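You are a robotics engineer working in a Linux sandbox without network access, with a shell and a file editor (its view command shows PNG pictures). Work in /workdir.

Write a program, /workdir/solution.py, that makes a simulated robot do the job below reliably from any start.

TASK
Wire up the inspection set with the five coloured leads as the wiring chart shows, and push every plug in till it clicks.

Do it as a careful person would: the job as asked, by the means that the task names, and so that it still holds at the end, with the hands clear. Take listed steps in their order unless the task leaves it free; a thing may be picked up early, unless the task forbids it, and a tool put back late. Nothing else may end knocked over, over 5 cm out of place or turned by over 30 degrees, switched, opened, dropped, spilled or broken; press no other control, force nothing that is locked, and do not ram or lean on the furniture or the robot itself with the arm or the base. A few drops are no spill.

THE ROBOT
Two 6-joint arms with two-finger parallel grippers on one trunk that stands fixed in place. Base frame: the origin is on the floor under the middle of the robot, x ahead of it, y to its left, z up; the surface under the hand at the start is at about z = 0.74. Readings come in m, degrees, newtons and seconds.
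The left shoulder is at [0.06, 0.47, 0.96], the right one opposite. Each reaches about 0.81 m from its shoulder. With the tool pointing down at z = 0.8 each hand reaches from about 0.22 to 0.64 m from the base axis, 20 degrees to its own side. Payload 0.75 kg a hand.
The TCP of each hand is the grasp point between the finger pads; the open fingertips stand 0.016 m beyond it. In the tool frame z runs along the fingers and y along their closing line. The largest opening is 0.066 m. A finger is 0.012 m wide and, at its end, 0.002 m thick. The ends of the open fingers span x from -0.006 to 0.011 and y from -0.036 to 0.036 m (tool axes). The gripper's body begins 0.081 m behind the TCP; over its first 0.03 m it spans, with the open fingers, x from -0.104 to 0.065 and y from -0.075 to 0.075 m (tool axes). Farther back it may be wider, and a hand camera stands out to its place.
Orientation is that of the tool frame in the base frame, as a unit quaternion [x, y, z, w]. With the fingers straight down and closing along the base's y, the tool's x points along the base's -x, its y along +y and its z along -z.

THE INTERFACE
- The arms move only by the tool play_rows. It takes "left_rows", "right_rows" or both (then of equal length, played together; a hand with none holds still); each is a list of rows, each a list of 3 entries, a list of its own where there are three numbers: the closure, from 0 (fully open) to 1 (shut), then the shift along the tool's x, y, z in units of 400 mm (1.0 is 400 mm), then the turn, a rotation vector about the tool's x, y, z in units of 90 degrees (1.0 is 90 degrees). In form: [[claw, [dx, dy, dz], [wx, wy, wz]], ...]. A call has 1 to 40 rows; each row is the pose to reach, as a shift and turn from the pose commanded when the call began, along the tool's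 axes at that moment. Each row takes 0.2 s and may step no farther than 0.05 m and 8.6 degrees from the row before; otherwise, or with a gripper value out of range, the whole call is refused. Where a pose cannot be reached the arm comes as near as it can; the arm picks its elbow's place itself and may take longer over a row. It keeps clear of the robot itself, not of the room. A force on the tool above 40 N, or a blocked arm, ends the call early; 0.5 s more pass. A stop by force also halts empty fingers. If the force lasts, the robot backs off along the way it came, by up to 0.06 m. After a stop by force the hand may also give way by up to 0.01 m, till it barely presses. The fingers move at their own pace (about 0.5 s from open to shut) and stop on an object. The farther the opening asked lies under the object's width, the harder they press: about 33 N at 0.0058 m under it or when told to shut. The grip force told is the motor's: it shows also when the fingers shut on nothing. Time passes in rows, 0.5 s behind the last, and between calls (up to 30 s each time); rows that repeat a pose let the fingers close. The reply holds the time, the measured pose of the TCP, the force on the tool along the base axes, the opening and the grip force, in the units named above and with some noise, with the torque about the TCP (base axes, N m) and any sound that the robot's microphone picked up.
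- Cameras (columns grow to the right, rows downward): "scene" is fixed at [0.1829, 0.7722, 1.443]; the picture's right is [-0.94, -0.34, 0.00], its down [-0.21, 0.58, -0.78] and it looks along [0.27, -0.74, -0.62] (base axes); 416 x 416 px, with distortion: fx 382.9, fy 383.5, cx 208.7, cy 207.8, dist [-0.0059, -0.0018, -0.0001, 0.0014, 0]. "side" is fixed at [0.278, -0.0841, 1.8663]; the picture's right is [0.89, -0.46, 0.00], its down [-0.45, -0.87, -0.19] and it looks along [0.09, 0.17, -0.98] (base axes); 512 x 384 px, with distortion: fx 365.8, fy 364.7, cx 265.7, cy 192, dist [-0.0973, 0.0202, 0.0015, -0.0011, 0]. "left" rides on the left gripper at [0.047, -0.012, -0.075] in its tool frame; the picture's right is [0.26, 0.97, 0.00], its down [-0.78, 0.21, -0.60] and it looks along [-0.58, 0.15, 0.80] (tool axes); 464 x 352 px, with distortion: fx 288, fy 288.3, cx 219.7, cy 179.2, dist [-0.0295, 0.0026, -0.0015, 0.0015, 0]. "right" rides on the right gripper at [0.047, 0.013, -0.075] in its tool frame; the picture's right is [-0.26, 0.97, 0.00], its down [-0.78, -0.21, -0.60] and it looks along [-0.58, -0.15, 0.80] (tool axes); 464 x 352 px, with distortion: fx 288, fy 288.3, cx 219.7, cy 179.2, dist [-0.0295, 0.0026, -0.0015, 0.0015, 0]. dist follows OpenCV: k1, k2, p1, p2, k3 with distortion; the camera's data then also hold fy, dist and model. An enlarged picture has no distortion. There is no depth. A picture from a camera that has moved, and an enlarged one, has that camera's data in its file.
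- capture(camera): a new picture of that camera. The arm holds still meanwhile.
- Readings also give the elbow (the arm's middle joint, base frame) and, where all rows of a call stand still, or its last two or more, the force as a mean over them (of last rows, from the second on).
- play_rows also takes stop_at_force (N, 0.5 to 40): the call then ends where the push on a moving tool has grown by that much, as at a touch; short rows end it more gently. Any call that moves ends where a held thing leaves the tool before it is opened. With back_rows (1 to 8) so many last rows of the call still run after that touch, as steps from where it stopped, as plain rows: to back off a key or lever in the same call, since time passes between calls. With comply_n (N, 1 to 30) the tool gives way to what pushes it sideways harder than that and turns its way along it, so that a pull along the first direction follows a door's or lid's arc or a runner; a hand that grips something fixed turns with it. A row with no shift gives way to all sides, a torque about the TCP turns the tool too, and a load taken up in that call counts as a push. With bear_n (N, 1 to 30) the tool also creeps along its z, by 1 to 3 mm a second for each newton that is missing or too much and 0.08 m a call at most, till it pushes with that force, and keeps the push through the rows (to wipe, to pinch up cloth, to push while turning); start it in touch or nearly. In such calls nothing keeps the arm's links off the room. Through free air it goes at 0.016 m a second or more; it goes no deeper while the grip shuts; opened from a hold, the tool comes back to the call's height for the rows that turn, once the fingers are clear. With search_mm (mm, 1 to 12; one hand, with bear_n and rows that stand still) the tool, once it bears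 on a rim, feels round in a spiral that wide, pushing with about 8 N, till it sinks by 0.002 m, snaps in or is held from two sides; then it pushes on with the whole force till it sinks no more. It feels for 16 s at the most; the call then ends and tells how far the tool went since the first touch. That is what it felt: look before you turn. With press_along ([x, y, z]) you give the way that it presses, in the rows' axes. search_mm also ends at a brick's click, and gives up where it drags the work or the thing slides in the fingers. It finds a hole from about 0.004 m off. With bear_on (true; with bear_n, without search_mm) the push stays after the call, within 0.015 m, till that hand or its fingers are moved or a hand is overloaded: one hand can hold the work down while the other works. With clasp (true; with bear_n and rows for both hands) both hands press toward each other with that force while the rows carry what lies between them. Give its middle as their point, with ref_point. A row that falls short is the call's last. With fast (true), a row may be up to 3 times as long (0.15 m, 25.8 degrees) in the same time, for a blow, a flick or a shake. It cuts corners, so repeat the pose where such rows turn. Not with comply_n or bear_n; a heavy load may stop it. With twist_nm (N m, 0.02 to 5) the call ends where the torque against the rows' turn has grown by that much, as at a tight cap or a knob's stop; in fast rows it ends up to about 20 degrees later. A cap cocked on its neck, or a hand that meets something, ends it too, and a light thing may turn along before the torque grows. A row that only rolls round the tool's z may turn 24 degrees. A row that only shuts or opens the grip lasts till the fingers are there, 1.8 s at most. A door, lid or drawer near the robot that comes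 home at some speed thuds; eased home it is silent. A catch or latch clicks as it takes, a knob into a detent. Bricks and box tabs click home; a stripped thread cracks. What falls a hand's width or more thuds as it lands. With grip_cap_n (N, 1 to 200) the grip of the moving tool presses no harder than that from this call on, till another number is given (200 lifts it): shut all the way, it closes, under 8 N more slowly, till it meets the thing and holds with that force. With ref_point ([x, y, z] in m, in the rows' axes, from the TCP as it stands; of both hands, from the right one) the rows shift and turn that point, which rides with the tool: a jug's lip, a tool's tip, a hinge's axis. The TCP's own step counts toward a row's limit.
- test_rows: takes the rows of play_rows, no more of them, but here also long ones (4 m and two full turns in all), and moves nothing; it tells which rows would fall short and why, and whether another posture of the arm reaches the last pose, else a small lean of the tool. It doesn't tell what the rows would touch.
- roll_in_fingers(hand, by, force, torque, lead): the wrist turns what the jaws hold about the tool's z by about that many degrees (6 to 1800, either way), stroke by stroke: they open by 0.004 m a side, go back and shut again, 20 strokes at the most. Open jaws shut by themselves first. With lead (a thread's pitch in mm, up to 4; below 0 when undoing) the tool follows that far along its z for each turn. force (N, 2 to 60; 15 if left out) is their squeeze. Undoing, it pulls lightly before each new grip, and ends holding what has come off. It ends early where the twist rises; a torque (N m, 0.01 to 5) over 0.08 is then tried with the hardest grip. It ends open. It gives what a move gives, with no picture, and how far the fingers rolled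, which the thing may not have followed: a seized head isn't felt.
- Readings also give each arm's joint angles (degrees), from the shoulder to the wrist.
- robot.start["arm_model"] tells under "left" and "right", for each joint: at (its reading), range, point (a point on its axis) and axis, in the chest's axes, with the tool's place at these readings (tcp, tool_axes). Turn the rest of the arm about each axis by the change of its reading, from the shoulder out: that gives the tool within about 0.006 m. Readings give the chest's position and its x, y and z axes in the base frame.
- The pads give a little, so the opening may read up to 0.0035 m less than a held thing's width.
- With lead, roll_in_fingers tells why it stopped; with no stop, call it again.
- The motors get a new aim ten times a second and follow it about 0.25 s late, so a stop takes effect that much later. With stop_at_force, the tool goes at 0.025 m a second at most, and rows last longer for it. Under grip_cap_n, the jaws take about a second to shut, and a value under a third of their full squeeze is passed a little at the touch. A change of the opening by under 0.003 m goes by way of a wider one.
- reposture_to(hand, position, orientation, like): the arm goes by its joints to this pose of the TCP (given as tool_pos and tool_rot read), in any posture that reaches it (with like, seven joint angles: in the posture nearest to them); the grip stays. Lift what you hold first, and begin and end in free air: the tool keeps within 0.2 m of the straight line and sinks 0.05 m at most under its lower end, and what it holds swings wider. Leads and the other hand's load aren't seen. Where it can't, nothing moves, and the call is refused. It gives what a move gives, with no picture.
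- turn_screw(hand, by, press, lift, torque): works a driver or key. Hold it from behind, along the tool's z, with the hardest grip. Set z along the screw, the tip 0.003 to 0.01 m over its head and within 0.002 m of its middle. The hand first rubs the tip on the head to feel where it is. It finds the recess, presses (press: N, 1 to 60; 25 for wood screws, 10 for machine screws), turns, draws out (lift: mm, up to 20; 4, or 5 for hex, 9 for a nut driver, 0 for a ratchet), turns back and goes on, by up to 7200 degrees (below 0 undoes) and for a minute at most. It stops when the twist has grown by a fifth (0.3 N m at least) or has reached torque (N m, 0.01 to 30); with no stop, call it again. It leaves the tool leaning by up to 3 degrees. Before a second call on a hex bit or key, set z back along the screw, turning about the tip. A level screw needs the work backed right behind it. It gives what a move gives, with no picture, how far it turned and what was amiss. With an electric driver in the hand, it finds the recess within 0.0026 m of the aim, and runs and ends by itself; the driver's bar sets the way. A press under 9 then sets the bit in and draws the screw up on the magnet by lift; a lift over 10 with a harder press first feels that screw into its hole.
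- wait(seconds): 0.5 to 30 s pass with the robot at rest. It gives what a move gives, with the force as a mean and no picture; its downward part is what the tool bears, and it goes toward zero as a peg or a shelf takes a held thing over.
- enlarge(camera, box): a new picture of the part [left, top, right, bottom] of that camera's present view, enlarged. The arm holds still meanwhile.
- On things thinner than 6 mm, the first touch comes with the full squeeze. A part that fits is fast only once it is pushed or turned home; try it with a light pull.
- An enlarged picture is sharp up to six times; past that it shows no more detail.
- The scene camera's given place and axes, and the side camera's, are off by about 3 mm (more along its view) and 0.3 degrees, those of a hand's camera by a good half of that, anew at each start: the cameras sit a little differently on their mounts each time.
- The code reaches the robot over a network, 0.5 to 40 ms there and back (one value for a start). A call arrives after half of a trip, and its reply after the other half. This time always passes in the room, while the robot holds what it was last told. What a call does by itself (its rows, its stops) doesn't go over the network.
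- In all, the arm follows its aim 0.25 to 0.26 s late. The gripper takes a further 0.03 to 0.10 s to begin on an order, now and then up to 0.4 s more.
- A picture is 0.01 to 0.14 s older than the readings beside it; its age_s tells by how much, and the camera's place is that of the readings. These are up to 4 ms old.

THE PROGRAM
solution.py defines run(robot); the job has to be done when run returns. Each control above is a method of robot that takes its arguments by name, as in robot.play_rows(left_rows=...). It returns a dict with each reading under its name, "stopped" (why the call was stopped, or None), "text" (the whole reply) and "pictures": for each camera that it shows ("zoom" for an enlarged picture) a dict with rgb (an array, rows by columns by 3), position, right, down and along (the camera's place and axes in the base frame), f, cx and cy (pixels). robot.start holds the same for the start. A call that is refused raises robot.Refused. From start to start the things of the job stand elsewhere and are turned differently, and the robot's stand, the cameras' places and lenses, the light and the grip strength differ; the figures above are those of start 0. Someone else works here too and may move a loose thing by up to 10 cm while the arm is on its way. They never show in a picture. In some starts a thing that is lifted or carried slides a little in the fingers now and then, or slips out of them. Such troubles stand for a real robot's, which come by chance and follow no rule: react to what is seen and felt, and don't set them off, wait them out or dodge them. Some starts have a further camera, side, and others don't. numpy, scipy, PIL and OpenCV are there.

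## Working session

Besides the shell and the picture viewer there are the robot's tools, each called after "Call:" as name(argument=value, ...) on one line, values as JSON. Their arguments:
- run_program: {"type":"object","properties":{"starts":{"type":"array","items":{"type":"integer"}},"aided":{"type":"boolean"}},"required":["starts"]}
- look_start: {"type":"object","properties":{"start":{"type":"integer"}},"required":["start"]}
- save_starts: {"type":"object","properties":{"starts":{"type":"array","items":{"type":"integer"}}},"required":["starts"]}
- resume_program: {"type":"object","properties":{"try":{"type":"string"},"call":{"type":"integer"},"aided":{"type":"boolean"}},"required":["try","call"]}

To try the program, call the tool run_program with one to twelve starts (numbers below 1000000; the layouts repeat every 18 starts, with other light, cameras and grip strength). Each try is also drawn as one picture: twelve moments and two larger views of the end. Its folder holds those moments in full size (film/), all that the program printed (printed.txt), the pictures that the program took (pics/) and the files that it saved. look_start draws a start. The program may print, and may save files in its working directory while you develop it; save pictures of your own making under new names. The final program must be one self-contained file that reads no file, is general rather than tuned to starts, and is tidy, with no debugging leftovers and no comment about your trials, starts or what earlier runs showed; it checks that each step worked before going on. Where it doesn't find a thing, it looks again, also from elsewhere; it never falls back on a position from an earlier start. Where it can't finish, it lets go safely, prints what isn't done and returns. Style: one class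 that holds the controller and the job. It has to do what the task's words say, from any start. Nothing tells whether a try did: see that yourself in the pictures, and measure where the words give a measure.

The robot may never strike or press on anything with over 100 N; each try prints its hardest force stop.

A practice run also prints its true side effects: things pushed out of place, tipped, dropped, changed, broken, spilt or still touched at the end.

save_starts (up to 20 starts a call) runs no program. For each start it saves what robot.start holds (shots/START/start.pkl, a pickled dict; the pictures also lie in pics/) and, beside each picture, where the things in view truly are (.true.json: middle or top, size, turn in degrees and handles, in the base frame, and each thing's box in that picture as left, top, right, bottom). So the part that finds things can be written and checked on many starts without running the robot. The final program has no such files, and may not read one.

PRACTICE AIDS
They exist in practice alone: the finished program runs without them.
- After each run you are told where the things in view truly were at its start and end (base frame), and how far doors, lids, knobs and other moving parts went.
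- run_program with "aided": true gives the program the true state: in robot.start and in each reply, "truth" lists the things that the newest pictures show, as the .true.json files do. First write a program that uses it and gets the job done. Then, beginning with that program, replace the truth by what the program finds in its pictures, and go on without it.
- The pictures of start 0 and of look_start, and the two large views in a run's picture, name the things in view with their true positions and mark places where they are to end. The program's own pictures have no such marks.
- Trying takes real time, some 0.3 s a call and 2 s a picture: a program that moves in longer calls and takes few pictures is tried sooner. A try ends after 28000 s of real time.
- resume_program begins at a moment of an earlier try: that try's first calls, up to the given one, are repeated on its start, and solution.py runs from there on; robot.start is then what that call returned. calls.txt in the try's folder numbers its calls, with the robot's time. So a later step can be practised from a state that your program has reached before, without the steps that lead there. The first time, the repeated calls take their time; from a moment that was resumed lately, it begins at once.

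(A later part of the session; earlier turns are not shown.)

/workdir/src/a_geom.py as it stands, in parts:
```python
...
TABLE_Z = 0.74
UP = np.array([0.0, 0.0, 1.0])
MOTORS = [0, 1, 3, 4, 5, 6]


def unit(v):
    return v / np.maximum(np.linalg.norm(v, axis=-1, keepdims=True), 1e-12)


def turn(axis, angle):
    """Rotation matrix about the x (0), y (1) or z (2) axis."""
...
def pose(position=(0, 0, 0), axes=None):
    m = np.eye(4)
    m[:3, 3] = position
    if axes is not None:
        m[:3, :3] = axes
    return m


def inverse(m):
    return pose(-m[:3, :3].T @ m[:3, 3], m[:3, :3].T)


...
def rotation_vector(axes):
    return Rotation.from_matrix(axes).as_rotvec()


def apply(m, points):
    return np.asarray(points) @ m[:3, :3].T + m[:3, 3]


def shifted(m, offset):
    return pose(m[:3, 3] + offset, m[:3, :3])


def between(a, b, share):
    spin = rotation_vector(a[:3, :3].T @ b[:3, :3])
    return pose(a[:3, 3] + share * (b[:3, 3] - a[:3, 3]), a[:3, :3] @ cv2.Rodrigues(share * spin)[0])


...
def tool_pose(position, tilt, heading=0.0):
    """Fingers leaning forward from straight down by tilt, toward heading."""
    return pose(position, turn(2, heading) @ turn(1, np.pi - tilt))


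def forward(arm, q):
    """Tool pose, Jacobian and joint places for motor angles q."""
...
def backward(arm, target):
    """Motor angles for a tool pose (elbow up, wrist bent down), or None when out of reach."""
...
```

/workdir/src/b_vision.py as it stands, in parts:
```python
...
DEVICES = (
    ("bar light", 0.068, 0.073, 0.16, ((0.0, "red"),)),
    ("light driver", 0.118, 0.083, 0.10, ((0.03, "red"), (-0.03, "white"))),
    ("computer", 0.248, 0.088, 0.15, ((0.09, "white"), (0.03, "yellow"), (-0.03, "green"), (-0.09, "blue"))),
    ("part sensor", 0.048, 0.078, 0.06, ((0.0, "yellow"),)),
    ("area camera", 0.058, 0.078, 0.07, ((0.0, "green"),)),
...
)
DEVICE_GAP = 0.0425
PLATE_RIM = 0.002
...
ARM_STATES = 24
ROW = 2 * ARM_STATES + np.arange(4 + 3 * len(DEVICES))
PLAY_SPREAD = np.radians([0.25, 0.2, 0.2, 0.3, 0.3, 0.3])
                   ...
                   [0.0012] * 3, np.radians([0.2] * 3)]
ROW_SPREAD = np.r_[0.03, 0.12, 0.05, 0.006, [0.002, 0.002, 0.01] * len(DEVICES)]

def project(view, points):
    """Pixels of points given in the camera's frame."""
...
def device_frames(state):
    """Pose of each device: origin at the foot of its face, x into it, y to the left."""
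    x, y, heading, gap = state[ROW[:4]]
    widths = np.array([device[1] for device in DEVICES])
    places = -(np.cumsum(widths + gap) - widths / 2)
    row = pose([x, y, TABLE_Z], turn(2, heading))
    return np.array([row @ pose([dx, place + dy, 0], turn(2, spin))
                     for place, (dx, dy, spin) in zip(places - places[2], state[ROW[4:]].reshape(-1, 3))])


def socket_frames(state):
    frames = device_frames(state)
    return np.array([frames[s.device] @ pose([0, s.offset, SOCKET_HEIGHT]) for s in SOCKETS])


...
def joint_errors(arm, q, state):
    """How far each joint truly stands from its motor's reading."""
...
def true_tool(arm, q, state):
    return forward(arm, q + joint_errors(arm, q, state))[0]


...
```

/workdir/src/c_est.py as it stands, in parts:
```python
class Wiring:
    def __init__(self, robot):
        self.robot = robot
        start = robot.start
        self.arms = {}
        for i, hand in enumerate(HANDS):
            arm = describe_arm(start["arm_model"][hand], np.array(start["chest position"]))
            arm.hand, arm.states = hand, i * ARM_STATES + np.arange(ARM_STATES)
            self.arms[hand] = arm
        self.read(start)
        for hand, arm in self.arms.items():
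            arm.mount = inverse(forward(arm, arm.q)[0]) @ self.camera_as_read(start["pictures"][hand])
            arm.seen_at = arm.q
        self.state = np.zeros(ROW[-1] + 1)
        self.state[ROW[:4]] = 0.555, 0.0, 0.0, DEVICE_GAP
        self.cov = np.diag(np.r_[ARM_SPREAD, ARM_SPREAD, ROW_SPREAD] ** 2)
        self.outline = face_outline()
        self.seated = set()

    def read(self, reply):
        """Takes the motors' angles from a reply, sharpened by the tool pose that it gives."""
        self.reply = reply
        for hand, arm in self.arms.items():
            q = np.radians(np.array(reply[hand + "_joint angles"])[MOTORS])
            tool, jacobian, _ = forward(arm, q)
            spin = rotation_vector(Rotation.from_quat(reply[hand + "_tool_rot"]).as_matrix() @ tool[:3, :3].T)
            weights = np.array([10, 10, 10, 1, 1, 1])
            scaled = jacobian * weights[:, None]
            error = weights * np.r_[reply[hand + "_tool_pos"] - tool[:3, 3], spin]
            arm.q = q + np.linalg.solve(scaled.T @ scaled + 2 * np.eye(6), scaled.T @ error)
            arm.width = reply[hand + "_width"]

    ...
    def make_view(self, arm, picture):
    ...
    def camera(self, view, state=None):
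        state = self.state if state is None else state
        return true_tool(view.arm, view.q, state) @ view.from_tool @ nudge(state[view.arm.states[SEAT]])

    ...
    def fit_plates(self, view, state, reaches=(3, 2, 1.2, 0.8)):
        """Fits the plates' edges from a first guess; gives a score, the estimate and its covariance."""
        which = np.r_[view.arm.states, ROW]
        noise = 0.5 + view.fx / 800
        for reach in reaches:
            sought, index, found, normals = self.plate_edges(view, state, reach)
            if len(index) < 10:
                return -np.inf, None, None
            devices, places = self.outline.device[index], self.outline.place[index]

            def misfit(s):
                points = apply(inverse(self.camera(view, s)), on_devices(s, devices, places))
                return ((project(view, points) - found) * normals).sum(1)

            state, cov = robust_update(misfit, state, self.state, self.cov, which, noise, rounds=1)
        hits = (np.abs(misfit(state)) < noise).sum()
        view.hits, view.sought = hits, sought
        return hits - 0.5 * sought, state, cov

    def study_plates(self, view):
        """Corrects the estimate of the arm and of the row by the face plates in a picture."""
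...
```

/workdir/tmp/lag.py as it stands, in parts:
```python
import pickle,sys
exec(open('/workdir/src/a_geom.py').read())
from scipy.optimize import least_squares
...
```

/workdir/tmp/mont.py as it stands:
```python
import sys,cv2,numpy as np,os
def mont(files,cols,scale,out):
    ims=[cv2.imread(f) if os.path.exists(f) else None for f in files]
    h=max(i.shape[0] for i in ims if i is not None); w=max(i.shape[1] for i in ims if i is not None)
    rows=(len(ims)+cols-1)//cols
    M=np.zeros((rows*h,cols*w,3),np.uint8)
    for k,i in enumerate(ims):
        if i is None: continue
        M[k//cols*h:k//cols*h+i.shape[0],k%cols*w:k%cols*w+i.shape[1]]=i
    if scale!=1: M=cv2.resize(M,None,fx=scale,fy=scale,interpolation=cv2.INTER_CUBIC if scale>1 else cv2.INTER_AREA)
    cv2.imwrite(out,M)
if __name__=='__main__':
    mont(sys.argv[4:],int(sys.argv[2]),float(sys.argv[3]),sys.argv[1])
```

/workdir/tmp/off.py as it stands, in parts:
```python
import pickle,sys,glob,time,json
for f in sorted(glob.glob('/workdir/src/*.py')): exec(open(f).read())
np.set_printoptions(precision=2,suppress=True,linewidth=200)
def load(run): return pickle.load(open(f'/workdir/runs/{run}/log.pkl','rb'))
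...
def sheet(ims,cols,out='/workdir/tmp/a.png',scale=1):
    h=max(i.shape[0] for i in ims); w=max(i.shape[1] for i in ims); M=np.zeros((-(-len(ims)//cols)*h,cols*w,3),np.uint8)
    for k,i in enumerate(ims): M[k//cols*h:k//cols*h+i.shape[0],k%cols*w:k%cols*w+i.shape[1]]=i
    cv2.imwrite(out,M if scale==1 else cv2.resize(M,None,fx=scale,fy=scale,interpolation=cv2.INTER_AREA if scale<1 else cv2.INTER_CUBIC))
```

```bash
cd /workdir; python3 - <<'EOF'
import re
s=open('src/b_vision.py').read()
s=s.replace("DEVICE_GAP = 0.0425","DEVICE_GAP = 0.04")
s=s.replace("ROW = 2 * ARM_STATES + np.arange(4 + 3 * len(DEVICES))","ROW = 2 * ARM_STATES + np.arange(3 + len(DEVICES) - 1)")
s=s.replace("ROW_SPREAD = np.r_[0.03, 0.12, 0.05, 0.006, [0.002, 0.002, 0.01] * len(DEVICES)]","ROW_SPREAD = np.r_[0.03, 0.12, 0.05, [0.006] * (len(DEVICES) - 1)]")
a=s.index("    x, y, heading, gap = state[ROW[:4]]"); b=s.index("def socket_frames")
s=s[:a]+'''    x, y, heading = state[ROW[:3]]
    widths = np.array([device[1] for device in DEVICES])
    places = widths / 2 - np.cumsum(widths + np.r_[0, state[ROW[3:]]])
    row = pose([x, y, TABLE_Z], turn(2, heading))
    return np.array([row @ pose([0, place, 0]) for place in places - places[2]])


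'''+s[b:]
open('src/b_vision.py','w').write(s)
s=open('src/c_est.py').read()
s=s.replace("self.state[ROW[:4]] = 0.555, 0.0, 0.0, DEVICE_GAP","self.state[ROW[0]], self.state[ROW[3:]] = 0.55, DEVICE_GAP")
s=s.replace("            arm.seen_at = arm.q\n        self.state","            arm.seen_at, arm.claw, arm.aim = arm.q, 0.0, None\n            arm.lag, arm.lag_cov = LAG.copy(), np.array([np.diag(spread ** 2) for spread in LAG_SPREAD])\n        self.state")
s=s.replace("        view.hits, view.sought = hits, sought\n","")
open('src/c_est.py','w').write(s)
s=open('src/a_geom.py').read()
s=s.replace("MOTORS = [0, 1, 3, 4, 5, 6]\n","""MOTORS = [0, 1, 3, 4, 5, 6]

# A motor rests short of its command by a bias, plus or minus a share for friction; both are learnt on the way.
LAG = np.radians([[0, 0.2], [-0.7, 1.1], [-0.1, 0.45], [0, 0.15], [0, 0.15], [0, 0.15]])
LAG_SPREAD = np.radians([[0.1, 0.08], [0.4, 0.25], [0.2, 0.15], [0.1, 0.05], [0.1, 0.05], [0.1, 0.05]])
""")
open('src/a_geom.py','w').write(s)
EOF
cat > src/d_move.py <<'EOF'

    def look(self, arm):
        return self.make_view(arm, self.robot.capture(camera=arm.hand)["pictures"][arm.hand])

    def look_closely(self, arm, view, point, zoom):
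        """An enlarged picture round a point, given the plain picture from the same place."""
        size = np.array(view.grey.shape[::-1])
        half = size / (2 * zoom)
        middle = np.clip(project(view, apply(inverse(self.camera(view)), [point]))[0], half, size - half)
        box = [int(round(v)) for v in np.r_[middle - half, middle + half]]
        return self.make_view(arm, self.robot.enlarge(camera=arm.hand, box=box)["pictures"]["zoom"])

    # ---------------------------------------------------------------- motion

    def tool(self, arm):
        return true_tool(arm, arm.q, self.state)

    def motor_angles(self, arm, target):
        q = backward(arm, target)
        return None if q is None else q - joint_errors(arm, q, self.state)

    def anchor(self, arm):
        """Pins the commanded pose, which rows are counted from, to where the hand now is."""
        aim = forward(arm, arm.q + arm.lag[:, 0])[0]
        self.read(self.robot.reposture_to(hand=arm.hand, position=aim[:3, 3].tolist(),
                                          orientation=Rotation.from_matrix(aim[:3, :3]).as_quat().tolist(),
                                          like=list(self.reply[arm.hand + "_joint angles"])))
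        arm.aim, arm.command = aim, backward(arm, aim)

    def send(self, arm, commands, **options):
        """Plays a list of motor commands as rows."""
        aims = [arm.aim]
        for command in commands:
            last, aim = aims[-1], forward(arm, command)[0]
            spin = rotation_vector(last[:3, :3].T @ aim[:3, :3])
            count = int(max(np.linalg.norm(aim[:3, 3] - last[:3, 3]) / 0.045, np.linalg.norm(spin) / 0.14)) + 1
            aims += [between(last, aim, (k + 1) / count) for k in range(count)]
        for first in range(1, len(aims), 40):
            steps = [inverse(arm.aim) @ aim for aim in aims[first:first + 40]]
            rows = [[arm.claw, (step[:3, 3] / 0.4).tolist(), (rotation_vector(step[:3, :3]) * 2 / np.pi).tolist()]
                    for step in steps]
            self.read(self.robot.play_rows(**{arm.hand + "_rows": rows}, **options))
            arm.aim, arm.command = aims[first:first + 40][-1], commands[-1]
            if self.reply["stopped"]:
                arm.command = arm.q + arm.lag[:, 0]
                arm.aim = forward(arm, arm.command)[0]
                return False
        return True

    def follow(self, arm, path, hold=1):
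        """Takes the motors through a list of angles, leading each by its lag."""
        start = last = arm.q
        lead = arm.command - start
        way, run, commands = np.zeros(6), np.zeros(6), []
        for q in path:
            moving = np.abs(q - last) > 1e-4
            sign = np.where(moving, np.sign(q - last), way)
            run = np.abs(q - last) + run * (sign == way)
            way = sign
            lead = np.where(moving, arm.lag[:, 0] + way * arm.lag[:, 1], lead)
            commands += [q + lead] if commands else [last + lead, q + lead]
            last = q
        if not self.send(arm, commands + [commands[-1]] * hold):
            return False
        travel = min(np.abs(arm.q - start).max(), 0.5)
        for i in range(6):
            arm.lag_cov[i] += np.diag(LAG_SPREAD[i] ** 2 * [1, 0.3]) * (travel + 0.01)
            if way[i] and (arm.q[i] - last[i]) * way[i] + run[i] > 0.001:
                row = np.array([1, way[i]])
                gain = arm.lag_cov[i] @ row / (row @ arm.lag_cov[i] @ row + 0.001 ** 2)
                arm.lag[i] += gain * (arm.command[i] - arm.q[i] - row @ arm.lag[i])
                arm.lag_cov[i] -= np.outer(gain, row @ arm.lag_cov[i])
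        arm.lag[:, 1] = np.maximum(arm.lag[:, 1], 0.3 * LAG[:, 1])
        return True

    def move(self, arm, target, step=0.03):
        """Moves the tool along a straight line, slowing down at its end."""
        start = self.tool(arm)
        spin = rotation_vector(start[:3, :3].T @ target[:3, :3])
        length = max(np.linalg.norm(target[:3, 3] - start[:3, 3]), 0.3 * np.linalg.norm(spin), 1e-6)
        remaining = [0.0]
        while remaining[-1] + min(step, 0.001 + 0.7 * remaining[-1]) < length:
            remaining.append(remaining[-1] + min(step, 0.001 + 0.7 * remaining[-1]))
        path = [self.motor_angles(arm, between(start, target, 1 - rest / length)) for rest in remaining[::-1]]
        return all(q is not None for q in path) and self.follow(arm, path)
EOF
cat > tmp/dev.py <<'EOF'


import pickle, json, traceback
np.set_printoptions(precision=2,suppress=True,linewidth=220)
LOG=open('dev.txt','w',buffering=1)
def say(*a): print(*a,file=LOG)
class Proxy:
    def __init__(s,robot): s.r=robot; s.start=robot.start; s.Refused=robot.Refused; s.log=[('start',{},robot.start,None)]; s.tag=''; s.W=None; s.truth=robot.start.get('truth')
    def __getattr__(s,n):
        f=getattr(s.r,n)
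        def g(**k):
            r=f(**k)
            if r.get('truth') is not None and r.get('pictures'): s.truth=r['truth']
            W=s.W
            s.log.append((n,k,r,dict(tag=s.tag,state=W.state.copy(),cov=W.cov.astype(np.float32) if n in('capture','enlarge') else None)))
            return r
        return g
    def save(s): pickle.dump(s.log,open('log.pkl','wb'))
class Dev(Wiring):
    def __init__(s,robot):
        s.p=Proxy(robot); s.p.W=s; Wiring.__init__(s,s.p)
    def tag(s,t): s.p.tag=t; say('#',len(s.p.log),t)
    def send(s,arm,commands,**o):
        q0=arm.q.copy(); ok=Wiring.send(s,arm,commands,**o)
        s.p.log[-1][3].update(hand=arm.hand,command=np.array(commands[-1]),q0=q0,q=arm.q.copy(),lag=arm.lag.copy())
        if not ok: say('STOP',len(s.p.log)-1,s.reply['stopped'])
        return ok
    def follow(s,arm,path,*a,**k):
        ok=Wiring.follow(s,arm,path,*a,**k)
        s.p.log[-1][3].update(goal=path[-1])
        T=forward(arm,arm.q)[0]; G=forward(arm,path[-1])[0]
        say(len(s.p.log)-1,arm.hand[0],s.p.tag[:8],'err',((T-G)[:3,3]*1000).round(1),'dq',np.degrees(arm.q-path[-1]),'e',np.degrees(arm.command-arm.q),'q',np.degrees(arm.q).round())
        return ok
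EOF
cat > tmp/e4.py <<'EOF'
def run(robot):
    m=Dev(robot); rad=np.radians
    truth=[t for t in robot.start['truth'] if 'plug' in t['name']]
    try:
        for h,sg in(('right',-1),('left',1)):
            a=m.arms[h]; m.anchor(a); say(m.reply['text'][:300]); m.move(a,tool_pose([0.3,0.35*sg,1.0],0))
        for h,sg in(('left',1),('right',-1)):
            a=m.arms[h]
            m.tag('row'); m.move(a,tool_pose([0.33,0.18*sg,0.93],rad(48))); say(m.study_plates(m.look(a)))
            m.tag('face')
            for x,y,z,t,hd in((.43,.05,.85,40,0),(.44,.32,.86,25,0),(.45,.17,.83,30,-10)):
                m.move(a,tool_pose([x,y*sg,z],rad(t),rad(hd*sg))); say(m.study_plates(m.look(a)))
            for c in (('yellow','white','red') if h=='left' else ('green','blue')):
                ts=[t for t in truth if t['name']==c+' plug']
                if not ts: continue
                t=max(ts,key=lambda t:sg*t['centre'][1]); P=np.array(t['centre'])
                for tilt,hd,dist in((-5,0,.09),(25,0,.06),(15,-65*sg,.075),(5,-90*sg,.075),(15,40*sg,.075)):
                    G=tool_pose(P,rad(tilt),rad(t['yaw']+90+hd)); G=shifted(G,-G[:3,2]*dist+G[:3,0]*(-0.02))
                    if tilt<0: G=shifted(G,[0,0,.03])
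                    q=backward(a,G)
                    if q is None or q[4]<rad(12) or (q<a.limits[:,0]+.05).any() or (q>a.limits[:,1]-.05).any() or (abs(hd)>0 and G[0,3]>.47): say('skip',c,tilt,hd); continue
                    m.tag('hover'); m.move(a,shifted(m.tool(a),[0,0,.05])); m.move(a,shifted(G,[0,0,.05])); m.move(a,G)
                    m.tag('plug '+json.dumps(t)); v=m.look(a); m.study_plates(v); m.look_closely(a,v,P,2.2)
            m.tag('hover'); m.move(a,shifted(m.tool(a),[0,0,.05]))
            S=socket_frames(m.state)[3 if h=='left' else 8]; p=S[:3,3]+[0,0,.02]; tilt=rad(30)
            m.move(a,tool_pose(p+[-.06,0,.04],tilt)); m.move(a,tool_pose(p+[-.05,0,0],tilt)); say(m.study_plates(m.look(a)))
            m.tag('fine'); rs=np.random.RandomState(1)
            for i in range(40):
                d=rs.choice([-1,1],6)*rad([.25,.3,.3,.5,.5,.5])*(1 if i else 0)
                if i%3==0: dd=d; q00=a.q.copy() if i==0 else q00
                if i%3==0: dd=np.where(np.abs(a.q-q00)>rad(.7),-np.sign(a.q-q00)*np.abs(d),d)
                m.follow(a,[a.q+dd/2,a.q+dd])
            a.claw=1.0; m.tag('adv'); m.move(a,tool_pose(p+[-.035,0,0],tilt))
            for x in(-.03,-.026,-.022,-.018,-.015): m.move(a,tool_pose(p+[x,0,0],tilt))
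            m.tag('press'); c0=a.command.copy(); q0=a.q.copy(); J=forward(a,q0)[1]
            adv=np.linalg.solve(J,[.006,0,0,0,0,0]); K=np.array([80,80,80,40,40,40.])
            for F in (0,3,6,9,12,15,18,21,24,18,12,6,0):
                c=c0+adv+J[:3].T@[F,0,0]/K
                ok=m.send(a,[c,c,c,c]); T=forward(a,a.q)[0]
                say('F',F,'pos',(T[:3,3]-forward(a,q0)[0][:3,3])*1000,'e',np.degrees(a.command-a.q),'JtF',J[:3].T@m.reply[h+'_force'],m.reply[h+'_force'],m.reply[h+'_ft_torque'])
                if not ok or np.linalg.norm(m.reply[h+'_force'])>30: break
            m.tag('back'); m.move(a,tool_pose(p+[-.06,0,0],tilt)); a.claw=0.; m.move(a,tool_pose([0.3,0.35*sg,1.0],0))
    except Exception: traceback.print_exc()
    finally: m.p.save()
EOF
cat src/*.py tmp/dev.py tmp/e4.py > solution.py; python3 -c "import solution"; rm -f dev.txt
```

```text
(no output)
```

Call:
run_program(starts=[0], aided=true)

```text
start 0: the program ran to its end; ended at 415 s after 237 calls; force stops 1, the hardest at 49 N; side effects: none; picture: runs/008_start0/film.png
truly, at the start (base frame, m): red lead middle [0.383, 0.244, 0.743]; red plug middle [0.453, 0.342, 0.747], turned -51.0 degrees; red plug middle [0.493, 0.292, 0.747], turned -51.0 degrees; white lead middle [0.362, 0.096, 0.743]; white plug middle [0.463, 0.166, 0.746], turned -71.0 degrees; white plug middle [0.484, 0.106, 0.746], turned -71.0 degrees; yellow lead middle [0.37, 0.01, 0.743]; yellow plug middle [0.482, 0.062, 0.746], turned -80.0 degrees; yellow plug middle [0.492, -0.001, 0.746], turned -80.0 degrees; green lead middle [0.316, -0.132, 0.743]; green plug middle [0.438, -0.114, 0.747], turned -97.0 degrees; green plug middle [0.43, -0.178, 0.747], turned -97.0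 degrees; blue lead middle [0.227, -0.283, 0.742]; blue plug middle [0.335, -0.23, 0.746], turned -80.0 degrees; blue plug middle [0.347, -0.293, 0.746], turned -79.0 degrees
truly, at the end (base frame, m): red lead middle [0.383, 0.244, 0.743]; red plug middle [0.453, 0.342, 0.747], turned -51.0 degrees; red plug middle [0.493, 0.292, 0.747], turned -51.0 degrees; white lead middle [0.362, 0.096, 0.743]; white plug middle [0.463, 0.166, 0.746], turned -71.0 degrees; white plug middle [0.484, 0.106, 0.746], turned -71.0 degrees; yellow lead middle [0.37, 0.01, 0.743]; yellow plug middle [0.482, 0.062, 0.746], turned -80.0 degrees; yellow plug middle [0.492, -0.001, 0.746], turned -80.0 degrees; green lead middle [0.316, -0.132, 0.743]; green plug middle [0.438, -0.114, 0.747], turned -97.0 degrees; green plug middle [0.43, -0.178, 0.747], turned -97.0 degrees; blue lead middle [0.227, -0.283, 0.742]; blue plug middle [0.335, -0.23, 0.746], turned -80.0 degrees; blue plug middle [0.347, -0.293, 0.746], turned -79.0 degrees; screw-in filter middle [0.34, 0.71, 0.746], turned -90.0 degrees
```

```bash
cd /workdir; cat runs/008_start0/printed.txt | tail; head -16 runs/008_start0/dev.txt | cut -c1-220; grep -n -E "fine|adv|^F|STOP|skip" runs/008_start0/dev.txt | cut -c1-200 | sed -n '1,200p' | awk 'NR<=22 || (NR>44 && NR<75) || NR>112'
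```

```text
time: 0.8
left_tool_pos: [0.3593, 0.2145, 1.0493]
left_tool_rot: [0.0, 1.0, 0.003, -0.005]
left_force: [1.0, -0.4, 1.1]
left_ft_torque: [0.05, -0.02, 0.01]
left_width: 0.0661
left_gripper_force: 0.1
left_joint angles: [40.4, 7.0, 0.0, 83.2, 0.2, 90.4, 40.3]
left_elbow: [0.1334, 0.4099, 1.2496]
right
2 r  err [-1.6 -0.9  0.4] dq [-0.16 -0.36  0.25  0.19  0.13  0.03] e [-0.04 -1.44  0.1  -0.04 -0.28 -0.18] q [ 26. -16. 119.   0.  78.  27.]
time: 5.6
left_tool_pos: [0.3593, 0.2146, 1.0491]
left_tool_rot: [0.0, 1.0, 0.003, -0.005]
left_force: [0.5, -0.8, 1.1]
left_ft_torque: [-0.04, -0.01, -0.04]
33:skip yellow -5 0
39:skip yellow 15 -65
40:skip yellow 5 -90
41:skip yellow 15 40
97:# 72 fine
98:72 l fine err [ 0.4 -0.3  0.2] dq [-0.02  0.02 -0.06 -0.01 -0.08  0.  ] e [-0.16 -0.35 -0.38 -0.35 -0.51  0.37] q [ 45.  38.  91. -39.  34.  75.]
99:73 l fine err [ 0.4 -0.  -0.1] dq [-0.03  0.05 -0.07 -0.    0.01 -0.01] e [-0.14 -0.4  -0.31 -0.35 -0.51  0.38] q [ 45.  38.  91. -39.  34.  75.]
100:74 l fine err [ 0.2 -0.1 -0. ] dq [-0.01  0.03 -0.04 -0.01 -0.   -0.  ] e [-0.13 -0.43 -0.27 -0.34 -0.51  0.38] q [ 45.  38.  91. -39.  34.  75.]
101:75 l fine err [ 0.2 -0.5 -0.8] dq [-0.06  0.23 -0.45  0.9   0.34 -1.01] e [-0.09 -2.36 -0.04 -0.95 -0.77  0.9 ] q [ 45.  38.  90. -38.  34.  73.]
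102:76 l fine err [-1.  -0.5 -2.5] dq [ 0.18  0.29  0.01 -0.39  0.02  0.2 ] e [-0.3  -2.64 -0.21 -0.14 -0.59  0.2 ] q [ 45.  38.  90. -38.  33.  73.]
103:77 l fine err [-2.3  0.6 -3.6] dq [0.09 0.23 0.18 0.3  0.07 0.11] e [-0.27 -2.58 -0.39 -0.67 -0.64  0.23] q [ 45.  38.  90. -37.  33.  73.]
104:78 l fine err [-1.   2.3 -2.7] dq [-0.02  0.15  0.25 -0.3   0.18  0.12] e [ 0.09 -2.68  0.3  -0.3  -0.03  0.4 ] q [ 45.  37.  90. -38.  33.  73.]
105:79 l fine err [0.  0.8 0.1] dq [-0.12 -0.19  0.4  -0.21 -0.49  0.3 ] e [ 0.21 -2.44 -0.07 -0.29  0.53  0.15] q [ 45.  37.  91. -39.  33.  74.]
106:80 l fine err [ 0.2  0.4 -0.2] dq [-0.06 -0.05  0.21 -0.29 -0.33  0.27] e [ 0.2  -2.46 -0.11 -0.15  0.37  0.08] q [ 45.  37.  92. -39.  33.  75.]
107:81 l fine err [ 0.8 -0.1  1.3] dq [-0.06 -0.07 -0.18  0.21  0.15 -0.25] e [ 0.21 -0.38  0.18 -0.6   0.04  0.45] q [ 45.  37.  92. -40.  34.  74.]
108:82 l fine err [ 1.4 -1.2  1.8] dq [-0.12 -0.09 -0.21  0.3  -0.22 -0.23] e [ 0.29 -0.3   0.3  -0.74  0.35  0.48] q [ 46.  37.  92. -40.  34.  73.]
109:83 l fine err [1.  1.  0.5] dq [-0.17 -0.08  0.06 -0.04 -0.1  -0.03] e [ 0.37 -0.24  0.12 -0.48  0.3   0.33] q [ 46.  37.  92. -40.  35.  73.]
110:84 l fine err [-0.7  1.1 -1.3] dq [-0.1   0.    0.2   0.3  -0.11 -0.3 ] e [-0.06 -2.4  -0.52 -0.66 -0.43  0.7 ] q [ 45.  37.  92. -40.  34.  73.]
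111:85 l fine err [-0.4  0.3 -1.7] dq [ 0.01  0.15  0.1  -0.17 -0.13  0.02] e [-0.12 -2.54 -0.56 -0.3  -0.37  0.48] q [ 45.  37.  92. -39.  34.  74.]
112:86 l fine err [-0.9 -0.2 -1.5] dq [ 0.04  0.14 -0.03  0.31  0.06 -0.28] e [-0.15 -2.63 -0.48 -0.73 -0.52  0.78] q [ 45.  37.  92. -38.  33.  74.]
113:87 l fine err [ 1.3  0.1 -0.5] dq [-0.04  0.24 -0.31 -0.2   0.19  0.29] e [-0.09 -0.64  0.42 -0.39  0.06  0.28] q [ 45.  37.  92. -39.  34.  75.]
114:88 l fine err [ 1.2 -1.7  2. ] dq [ 0.04 -0.08 -0.21 -0.11 -0.13 -0.11] e [-0.15 -0.52  0.32 -0.43  0.31  0.61] q [ 44.  37.  92. -40.  34.  75.]
137:111 l fine err [ 0.6 -0.5  1.4] dq [ 0.06 -0.02 -0.23 -0.09  0.29  0.19] e [-0.25 -2.6   0.49 -0.47 -0.16  0.07] q [ 47.  38.  91. -39.  34.  76.]
138:# 112 adv
139:112 l adv err [ 0.2  1.6 -2.5] dq [-0.16  0.25 -0.03  0.22  0.03 -0.37] e [-0.05 -0.6  -0.21 -0.49  0.03  0.56] q [ 44.  39.  88. -37.  34.  72.]
140:113 l adv err [-0.5  1.2 -0.3] dq [-0.09 -0.06  0.06  0.45  0.19 -0.63] e [-0.05 -0.51 -0.28 -0.81 -0.14  0.97] q [ 43.  40.  87. -37.  34.  70.]
141:114 l adv err [-0.3  1.9  0.3] dq [-0.05 -0.21  0.4  -0.45 -0.01  0.14] e [-0.06 -0.31 -0.65 -0.36 -0.    0.4 ] q [ 43.  40.  86. -37.  35.  70.]
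142:115 l adv err [-0.3  0.8 -1.2] dq [ 0.01  0.02  0.3  -0.56 -0.23  0.39] e [-0.11 -0.41 -0.72  0.06  0.22  0.16] q [ 43.  41.  85. -37.  35.  70.]
143:116 l adv err [-1.7 -0.8 -0.1] dq [ 0.23 -0.15  0.38 -0.55 -0.18  0.87] e [-0.33 -0.26 -0.95  0.22  0.17 -0.45] q [ 43.  41.  85. -36.  35.  69.]
144:117 l adv err [ 0.5  0.4 -0.3] dq [-0.02  0.04  0.08 -0.4  -0.14  0.57] e [-0.14 -0.35 -0.81  0.23  0.2  -0.4 ] q [ 42.  42.  84. -36.  35.  68.]
146:F 0 pos [4.91 0.   0.39] e [-0.21 -0.21 -0.92  0.08  0.05 -0.39] JtF [0.14 0.05 2.57 0.37 1.46 0.  ] [-8.4, 5.7, 2.7] [-0.05, -0.04, -0.1]
147:F 3 pos [5.32 0.25 0.37] e [-0.78 -0.56 -1.11 -1.22 -0.54  0.52] JtF [ 2.15  1.95  4.96  1.06  2.02 -0.  ] [-15.0, 6.1, 0.8] [-0.11, 0.12, -0.03]
148:F 6 pos [5.42 0.34 0.37] e [-1.5  -0.82 -1.67 -1.5  -0.8   0.03] JtF [ 4.92  2.45  5.59  1.61  1.79 -0.  ] [-19.4, 3.3, 0.3] [0.12, 0.38, 0.11]
149:F 9 pos [5.56 0.3  0.39] e [-2.2  -1.09 -2.17 -1.99 -1.07  0.32] JtF [ 5.69  3.82  8.93  2.21  3.25 -0.  ] [-28.6, 8.2, 0.7] [0.07, 0.29, -0.02]
150:STOP 122 stopped in row 3 (left hand): the force on the tool passed its limit at 49 N (the readings are from after the stop); the commanded pose is now the measured one
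151:F 12 pos [5.41 0.98 0.79] e [-0.   -1.45 -0.37 -0.2  -0.2   0.18] JtF [ 3.71  2.49  5.5   1.4   1.93 -0.  ] [-17.6, 4.6, 0.1] [0.15, 0.26, 0.08]
220:# 187 fine
221:187 r fine err [0.5 0.2 0.1] dq [-0.03  0.01  0.02 -0.29 -0.19  0.23] e [ 0.05 -0.27 -0.44 -0.05 -0.2  -0.1 ] q [ 36.  31. 105. -45.  25.  73.]
222:188 r fine err [ 0.2 -0.3 -0.2] dq [-0.04  0.03 -0.02 -0.01 -0.01 -0.01] e [ 0.09 -0.3  -0.42 -0.04 -0.19 -0.09] q [ 36.  31. 105. -45.  25.  73.]
223:189 r fine err [-0.  -0.  -0.1] dq [-0.    0.01 -0.   -0.   -0.    0.  ] e [ 0.1  -0.31 -0.42 -0.04 -0.19 -0.09] q [ 36.  31. 105. -45.  25.  73.]
224:190 r fine err [-1.3 -1.  -2.8] dq [-0.02  0.26  0.05  0.37  0.13 -0.53] e [ 0.02 -2.21 -0.49 -0.55 -0.54  0.47] q [ 36.  31. 105. -44.  25.  72.]
225:191 r fine err [ 0.4 -0.5 -1.7] dq [-0.11  0.27 -0.22  0.53  0.1  -0.4 ] e [ 0.12 -2.22 -0.26 -0.91 -0.57  0.59] q [ 35.  31. 104. -43.  25.  71.]
226:192 r fine err [-1.  -0.  -2.2] dq [ 0.16  0.27 -0.01 -0.4   0.21  0.41] e [-0.12 -2.22 -0.36 -0.14 -0.71 -0.11] q [ 35.  31. 104. -43.  24.  71.]
227:193 r fine err [-1.1 -2.6 -3.8] dq [-0.25  0.27  0.26  0.29 -0.19 -0.41] e [ 0.39 -2.22  0.04 -0.86  0.17  0.74] q [ 35.  31. 104. -43.  25.  71.]
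228:194 r fine err [ 1.2 -1.3 -1.9] dq [-0.23  0.28  0.04 -0.61 -0.41  0.39] e [ 0.37 -2.23  0.03 -0.09  0.5   0.12] q [ 35.  31. 105. -44.  25.  72.]
229:195 r fine err [-0.4 -1.9 -2.9] dq [-0.27  0.25  0.11  0.42 -0.23 -0.69] e [ 0.41 -2.2  -0.07 -0.9   0.48  1.07] q [ 35.  31. 105. -44.  25.  72.]
230:196 r fine err [ 0.9 -1.2  0.9] dq [-0.14 -0.15  0.19 -0.72 -0.19  0.49] e [ 0.28 -0.11 -0.2   0.11  0.52 -0.11] q [ 35.  31. 106. -46.  25.  73.]
231:197 r fine err [ 1.  -0.5 -0.6] dq [-0.11  0.18 -0.22  0.2   0.09 -0.29] e [ 0.36 -0.3   0.13 -0.61  0.29  0.5 ] q [ 35.  31. 106. -46.  26.  73.]
232:198 r fine err [ 1.2 -0.7  0.3] dq [-0.1   0.09 -0.25  0.1   0.24 -0.22] e [ 0.41 -0.34  0.25 -0.56  0.12  0.51] q [ 36.  32. 106. -46.  27.  74.]
233:199 r fine err [ 0.8  0.5 -1.5] dq [-0.11  0.28 -0.19  0.19 -0.29 -0.29] e [ 0.14 -2.26 -0.21 -0.54 -0.19  0.64] q [ 35.  32. 105. -46.  26.  74.]
234:200 r fine err [-1.3 -1.  -3.3] dq [-0.05  0.27  0.21 -0.08 -0.21  0.02] e [ 0.13 -2.26 -0.47 -0.35 -0.16  0.41] q [ 35.  32. 105. -45.  25.  74.]
235:201 r fine err [-2.5 -1.2 -3. ] dq [ 0.03  0.16  0.26  0.4   0.09 -0.5 ] e [ 0.07 -2.14 -0.63 -0.8  -0.39  0.92] q [ 35.  31. 105. -44.  25.  74.]
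```

```bash
cd /workdir; grep -n -E "^F|STOP" runs/008_start0/dev.txt | tail -7 | cut -c1-200; cat > tmp/e5.py <<'EOF'
def run(robot):
    m=Dev(robot); rad=np.radians
    try:
        a=m.arms['right']; m.anchor(a); m.move(a,tool_pose([0.3,-0.35,1.0],0))
        a=m.arms['left']; m.anchor(a); m.move(a,tool_pose([0.46,0.14,0.83],rad(30)))
        c=a.command.copy()
        for j in range(6):
            m.tag(f'j{j}'); st=rad(0.3 if j==1 else 0.15)
            for d in [1]*12+[-1]*20+[1]*8:
                c=c.copy(); c[j]+=d*st; m.send(a,[c])
    except Exception: traceback.print_exc()
    finally: m.p.save()
EOF
cat src/*.py tmp/dev.py tmp/e5.py > solution.py
```

```text
148:F 6 pos [5.42 0.34 0.37] e [-1.5  -0.82 -1.67 -1.5  -0.8   0.03] JtF [ 4.92  2.45  5.59  1.61  1.79 -0.  ] [-19.4, 3.3, 0.3] [0.12, 0.38, 0.11]
149:F 9 pos [5.56 0.3  0.39] e [-2.2  -1.09 -2.17 -1.99 -1.07  0.32] JtF [ 5.69  3.82  8.93  2.21  3.25 -0.  ] [-28.6, 8.2, 0.7] [0.07, 0.29, -0.02]
150:STOP 122 stopped in row 3 (left hand): the force on the tool passed its limit at 49 N (the readings are from after the stop); the commanded pose is now the measured one
151:F 12 pos [5.41 0.98 0.79] e [-0.   -1.45 -0.37 -0.2  -0.2   0.18] JtF [ 3.71  2.49  5.5   1.4   1.93 -0.  ] [-17.6, 4.6, 0.1] [0.15, 0.26, 0.08]
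269:F 0 pos [ 5.72 -0.07  0.33] e [-0.04 -0.29 -0.81 -0.06  0.38 -0.29] JtF [ 0.03 -0.15  1.94  0.23  0.97 -0.  ] [-6.5, -3.3, 2.5] [0.07, -0.07, 0.09]
270:F 3 pos [ 6.04 -0.09  0.22] e [-0.57 -0.76 -0.97 -1.19 -0.64  0.68] JtF [ 1.99  0.93  6.09  1.    2.35 -0.  ] [-19.8, -6.0, 4.3] [0.12, 0.11, 0.05]
271:F 6 pos [6.28 0.05 0.08] e [-1.09 -1.13 -1.48 -1.68 -1.09  0.6 ] JtF [ 3.23  2.07  9.29  1.56  3.4  -0.  ] [-29.2, -8.2, 4.9] [-0.04, 0.19, 0.05]
```

Call:
run_program(starts=[0], aided=true)

```text
start 0: the program ran to its end; ended at 190 s after 244 calls; force stops 0; side effects: none; picture: runs/009_start0/film.png
truly, at the start (base frame, m): red lead middle [0.383, 0.244, 0.743]; red plug middle [0.453, 0.342, 0.747], turned -51.0 degrees; red plug middle [0.493, 0.292, 0.747], turned -51.0 degrees; white lead middle [0.362, 0.096, 0.743]; white plug middle [0.463, 0.166, 0.746], turned -71.0 degrees; white plug middle [0.484, 0.106, 0.746], turned -71.0 degrees; yellow lead middle [0.37, 0.01, 0.743]; yellow plug middle [0.482, 0.062, 0.746], turned -80.0 degrees; yellow plug middle [0.492, -0.001, 0.746], turned -80.0 degrees; green lead middle [0.316, -0.132, 0.743]; green plug middle [0.438, -0.114, 0.747], turned -97.0 degrees; green plug middle [0.43, -0.178, 0.747], turned -97.0 degrees; blue lead middle [0.227, -0.283, 0.742]; blue plug middle [0.335, -0.23, 0.746], turned -80.0 degrees; blue plug middle [0.347, -0.293, 0.746], turned -79.0 degrees
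truly, at the end (base frame, m): red lead middle [0.383, 0.244, 0.743]; red plug middle [0.453, 0.342, 0.747], turned -51.0 degrees; red plug middle [0.493, 0.292, 0.747], turned -51.0 degrees; white lead middle [0.362, 0.096, 0.743]; white plug middle [0.463, 0.166, 0.746], turned -71.0 degrees; white plug middle [0.484, 0.106, 0.746], turned -71.0 degrees; yellow lead middle [0.37, 0.01, 0.743]; yellow plug middle [0.482, 0.062, 0.746], turned -80.0 degrees; yellow plug middle [0.492, -0.001, 0.746], turned -80.0 degrees; green lead middle [0.316, -0.132, 0.743]; green plug middle [0.438, -0.114, 0.747], turned -97.0 degrees; green plug middle [0.43, -0.178, 0.747], turned -97.0 degrees; blue lead middle [0.227, -0.283, 0.742]; blue plug middle [0.335, -0.23, 0.746], turned -80.0 degrees; blue plug middle [0.347, -0.293, 0.746], turned -79.0 degrees; wiring chart middle [0.803, 0.077, 0.888], turned -91.0 degrees
```

```bash
cd /workdir; cat > tmp/plot.py <<'EOF'
import numpy as np,cv2
COL=[(0,0,220),(0,150,0),(220,0,0),(0,160,220),(200,0,200),(160,160,0),(0,0,0)]
def plot(series,title='',w=760,h=260,x=None,dots=False):
    im=np.full((h,w,3),255,np.uint8); lo=min(np.nanmin(s) for s in series); hi=max(np.nanmax(s) for s in series); hi+=1e-9
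    step=10**np.floor(np.log10((hi-lo)/2)); step*=(1 if (hi-lo)/step<8 else 2 if (hi-lo)/step<14 else 5)
    Y=lambda v:int(h-12-(v-lo)/(hi-lo)*(h-30))
    for g in np.arange(np.ceil(lo/step),np.floor(hi/step)+1)*step: cv2.line(im,(35,Y(g)),(w,Y(g)),(215,215,215) if abs(g)>1e-9 else (120,120,120)); cv2.putText(im,f'{g:.3g}',(0,Y(g)+4),0,.38,(0,0,0))
    for k,s in enumerate(series):
        xs=np.arange(len(s)) if x is None else np.array(x); P=[(int(40+(a-xs.min())/(np.ptp(xs)+1e-9)*(w-50)),Y(v)) for a,v in zip(xs,s) if np.isfinite(v)]
        if not dots: cv2.polylines(im,[np.array(P)],False,COL[k%7],1,cv2.LINE_AA)
        for p in P: cv2.circle(im,p,2,COL[k%7],-1)
    cv2.putText(im,title,(45,13),0,.45,(0,0,0)); return im
EOF
cat > tmp/t3.py <<'EOF'
exec(open('/workdir/tmp/off.py').read()); exec(open('/workdir/tmp/plot.py').read())
log=load(sorted(glob.glob('/workdir/runs/009*'))[0].split('/')[-1]); ims=[]
for j in range(6):
    L=[m for n,k,r,m in log[1:] if m['tag']==f'j{j}']
    Q=np.degrees([m['q'] for m in L]); C=np.degrees([m['command'] for m in L]); q0=np.degrees(L[0]['q0'])
    ims.append(plot(list((Q-q0).T)+[C[:,j]-q0[j]],f'J{j+1}: red1 green2 blue3 orange4 magenta5 cyan6 black cmd',h=330))
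sheet(ims,2)
EOF
python3 tmp/t3.py
```

```text
Traceback (most recent call last):
  File "/workdir/tmp/t3.py", line 1, in <module>
    exec(open('/workdir/tmp/off.py').read()); exec(open('/workdir/tmp/plot.py').read())
    ~~~~^^^^^^^^^^^^^^^^^^^^^^^^^^^^^^^^^^^^
  File "<string>", line 2, in <module>
  File "<string>", line 2
    def look(self, arm):
IndentationError: unexpected indent
```

View /workdir/tmp/a.png

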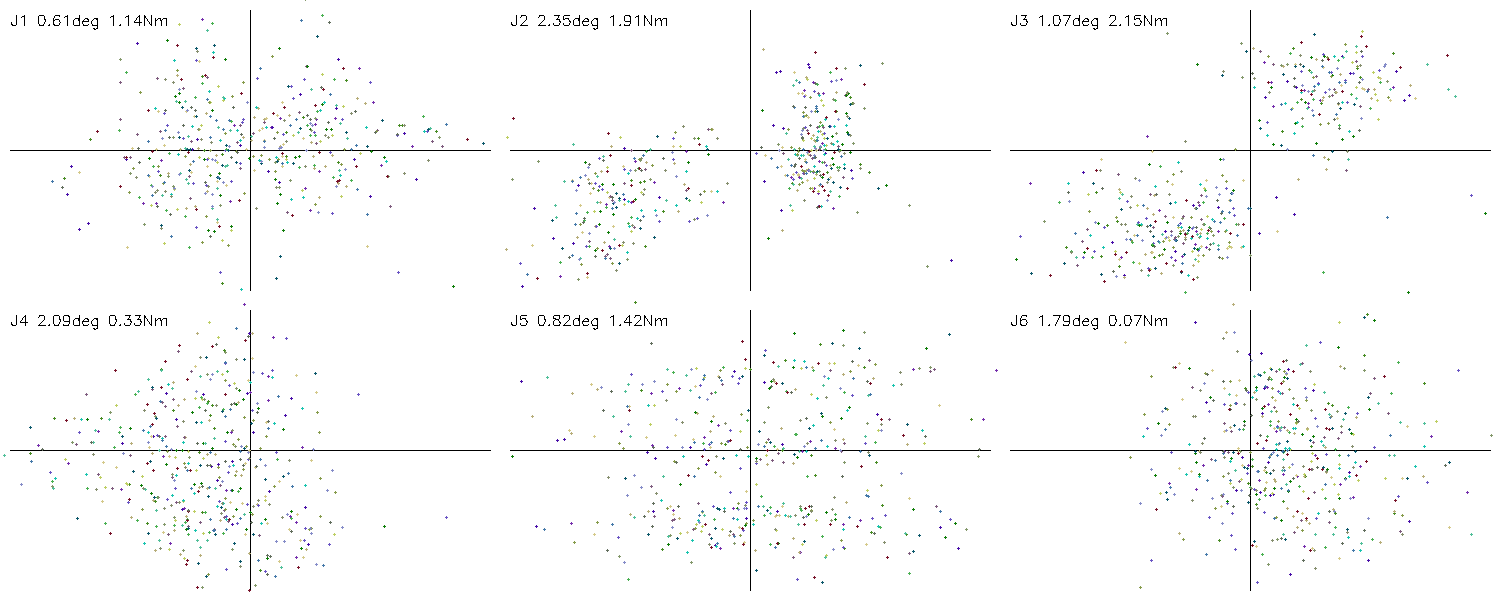

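```bash
cd /workdir; sed -i "s|^for f in sorted(glob.glob('/workdir/src/\*.py')): exec(open(f).read())|exec(compile(''.join(open(f).read() for f in sorted(glob.glob('/workdir/src/*.py'))),'src','exec'))|" tmp/off.py; python3 tmp/t3.py
```

```text
(no output)
```

View /workdir/tmp/a.png

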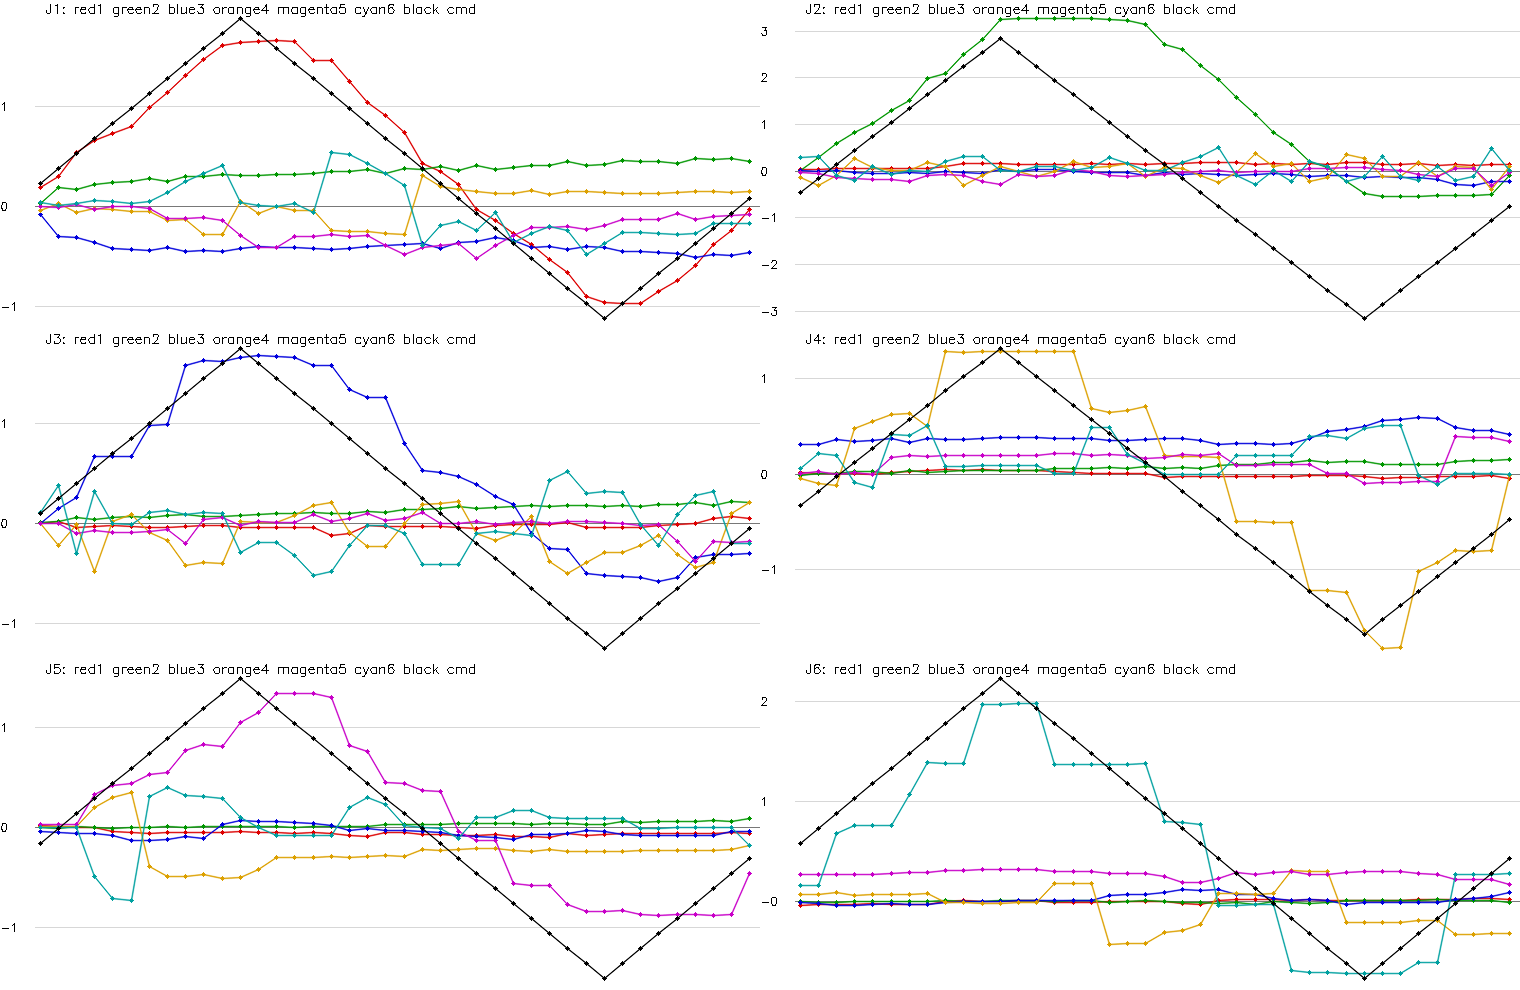

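```bash
cd /workdir; ls runs/008_start0/pics/*zoom.png | wc -l; python3 tmp/mont.py tmp/a.png 5 0.68 runs/008_start0/pics/*zoom.png
```

```text
21
```

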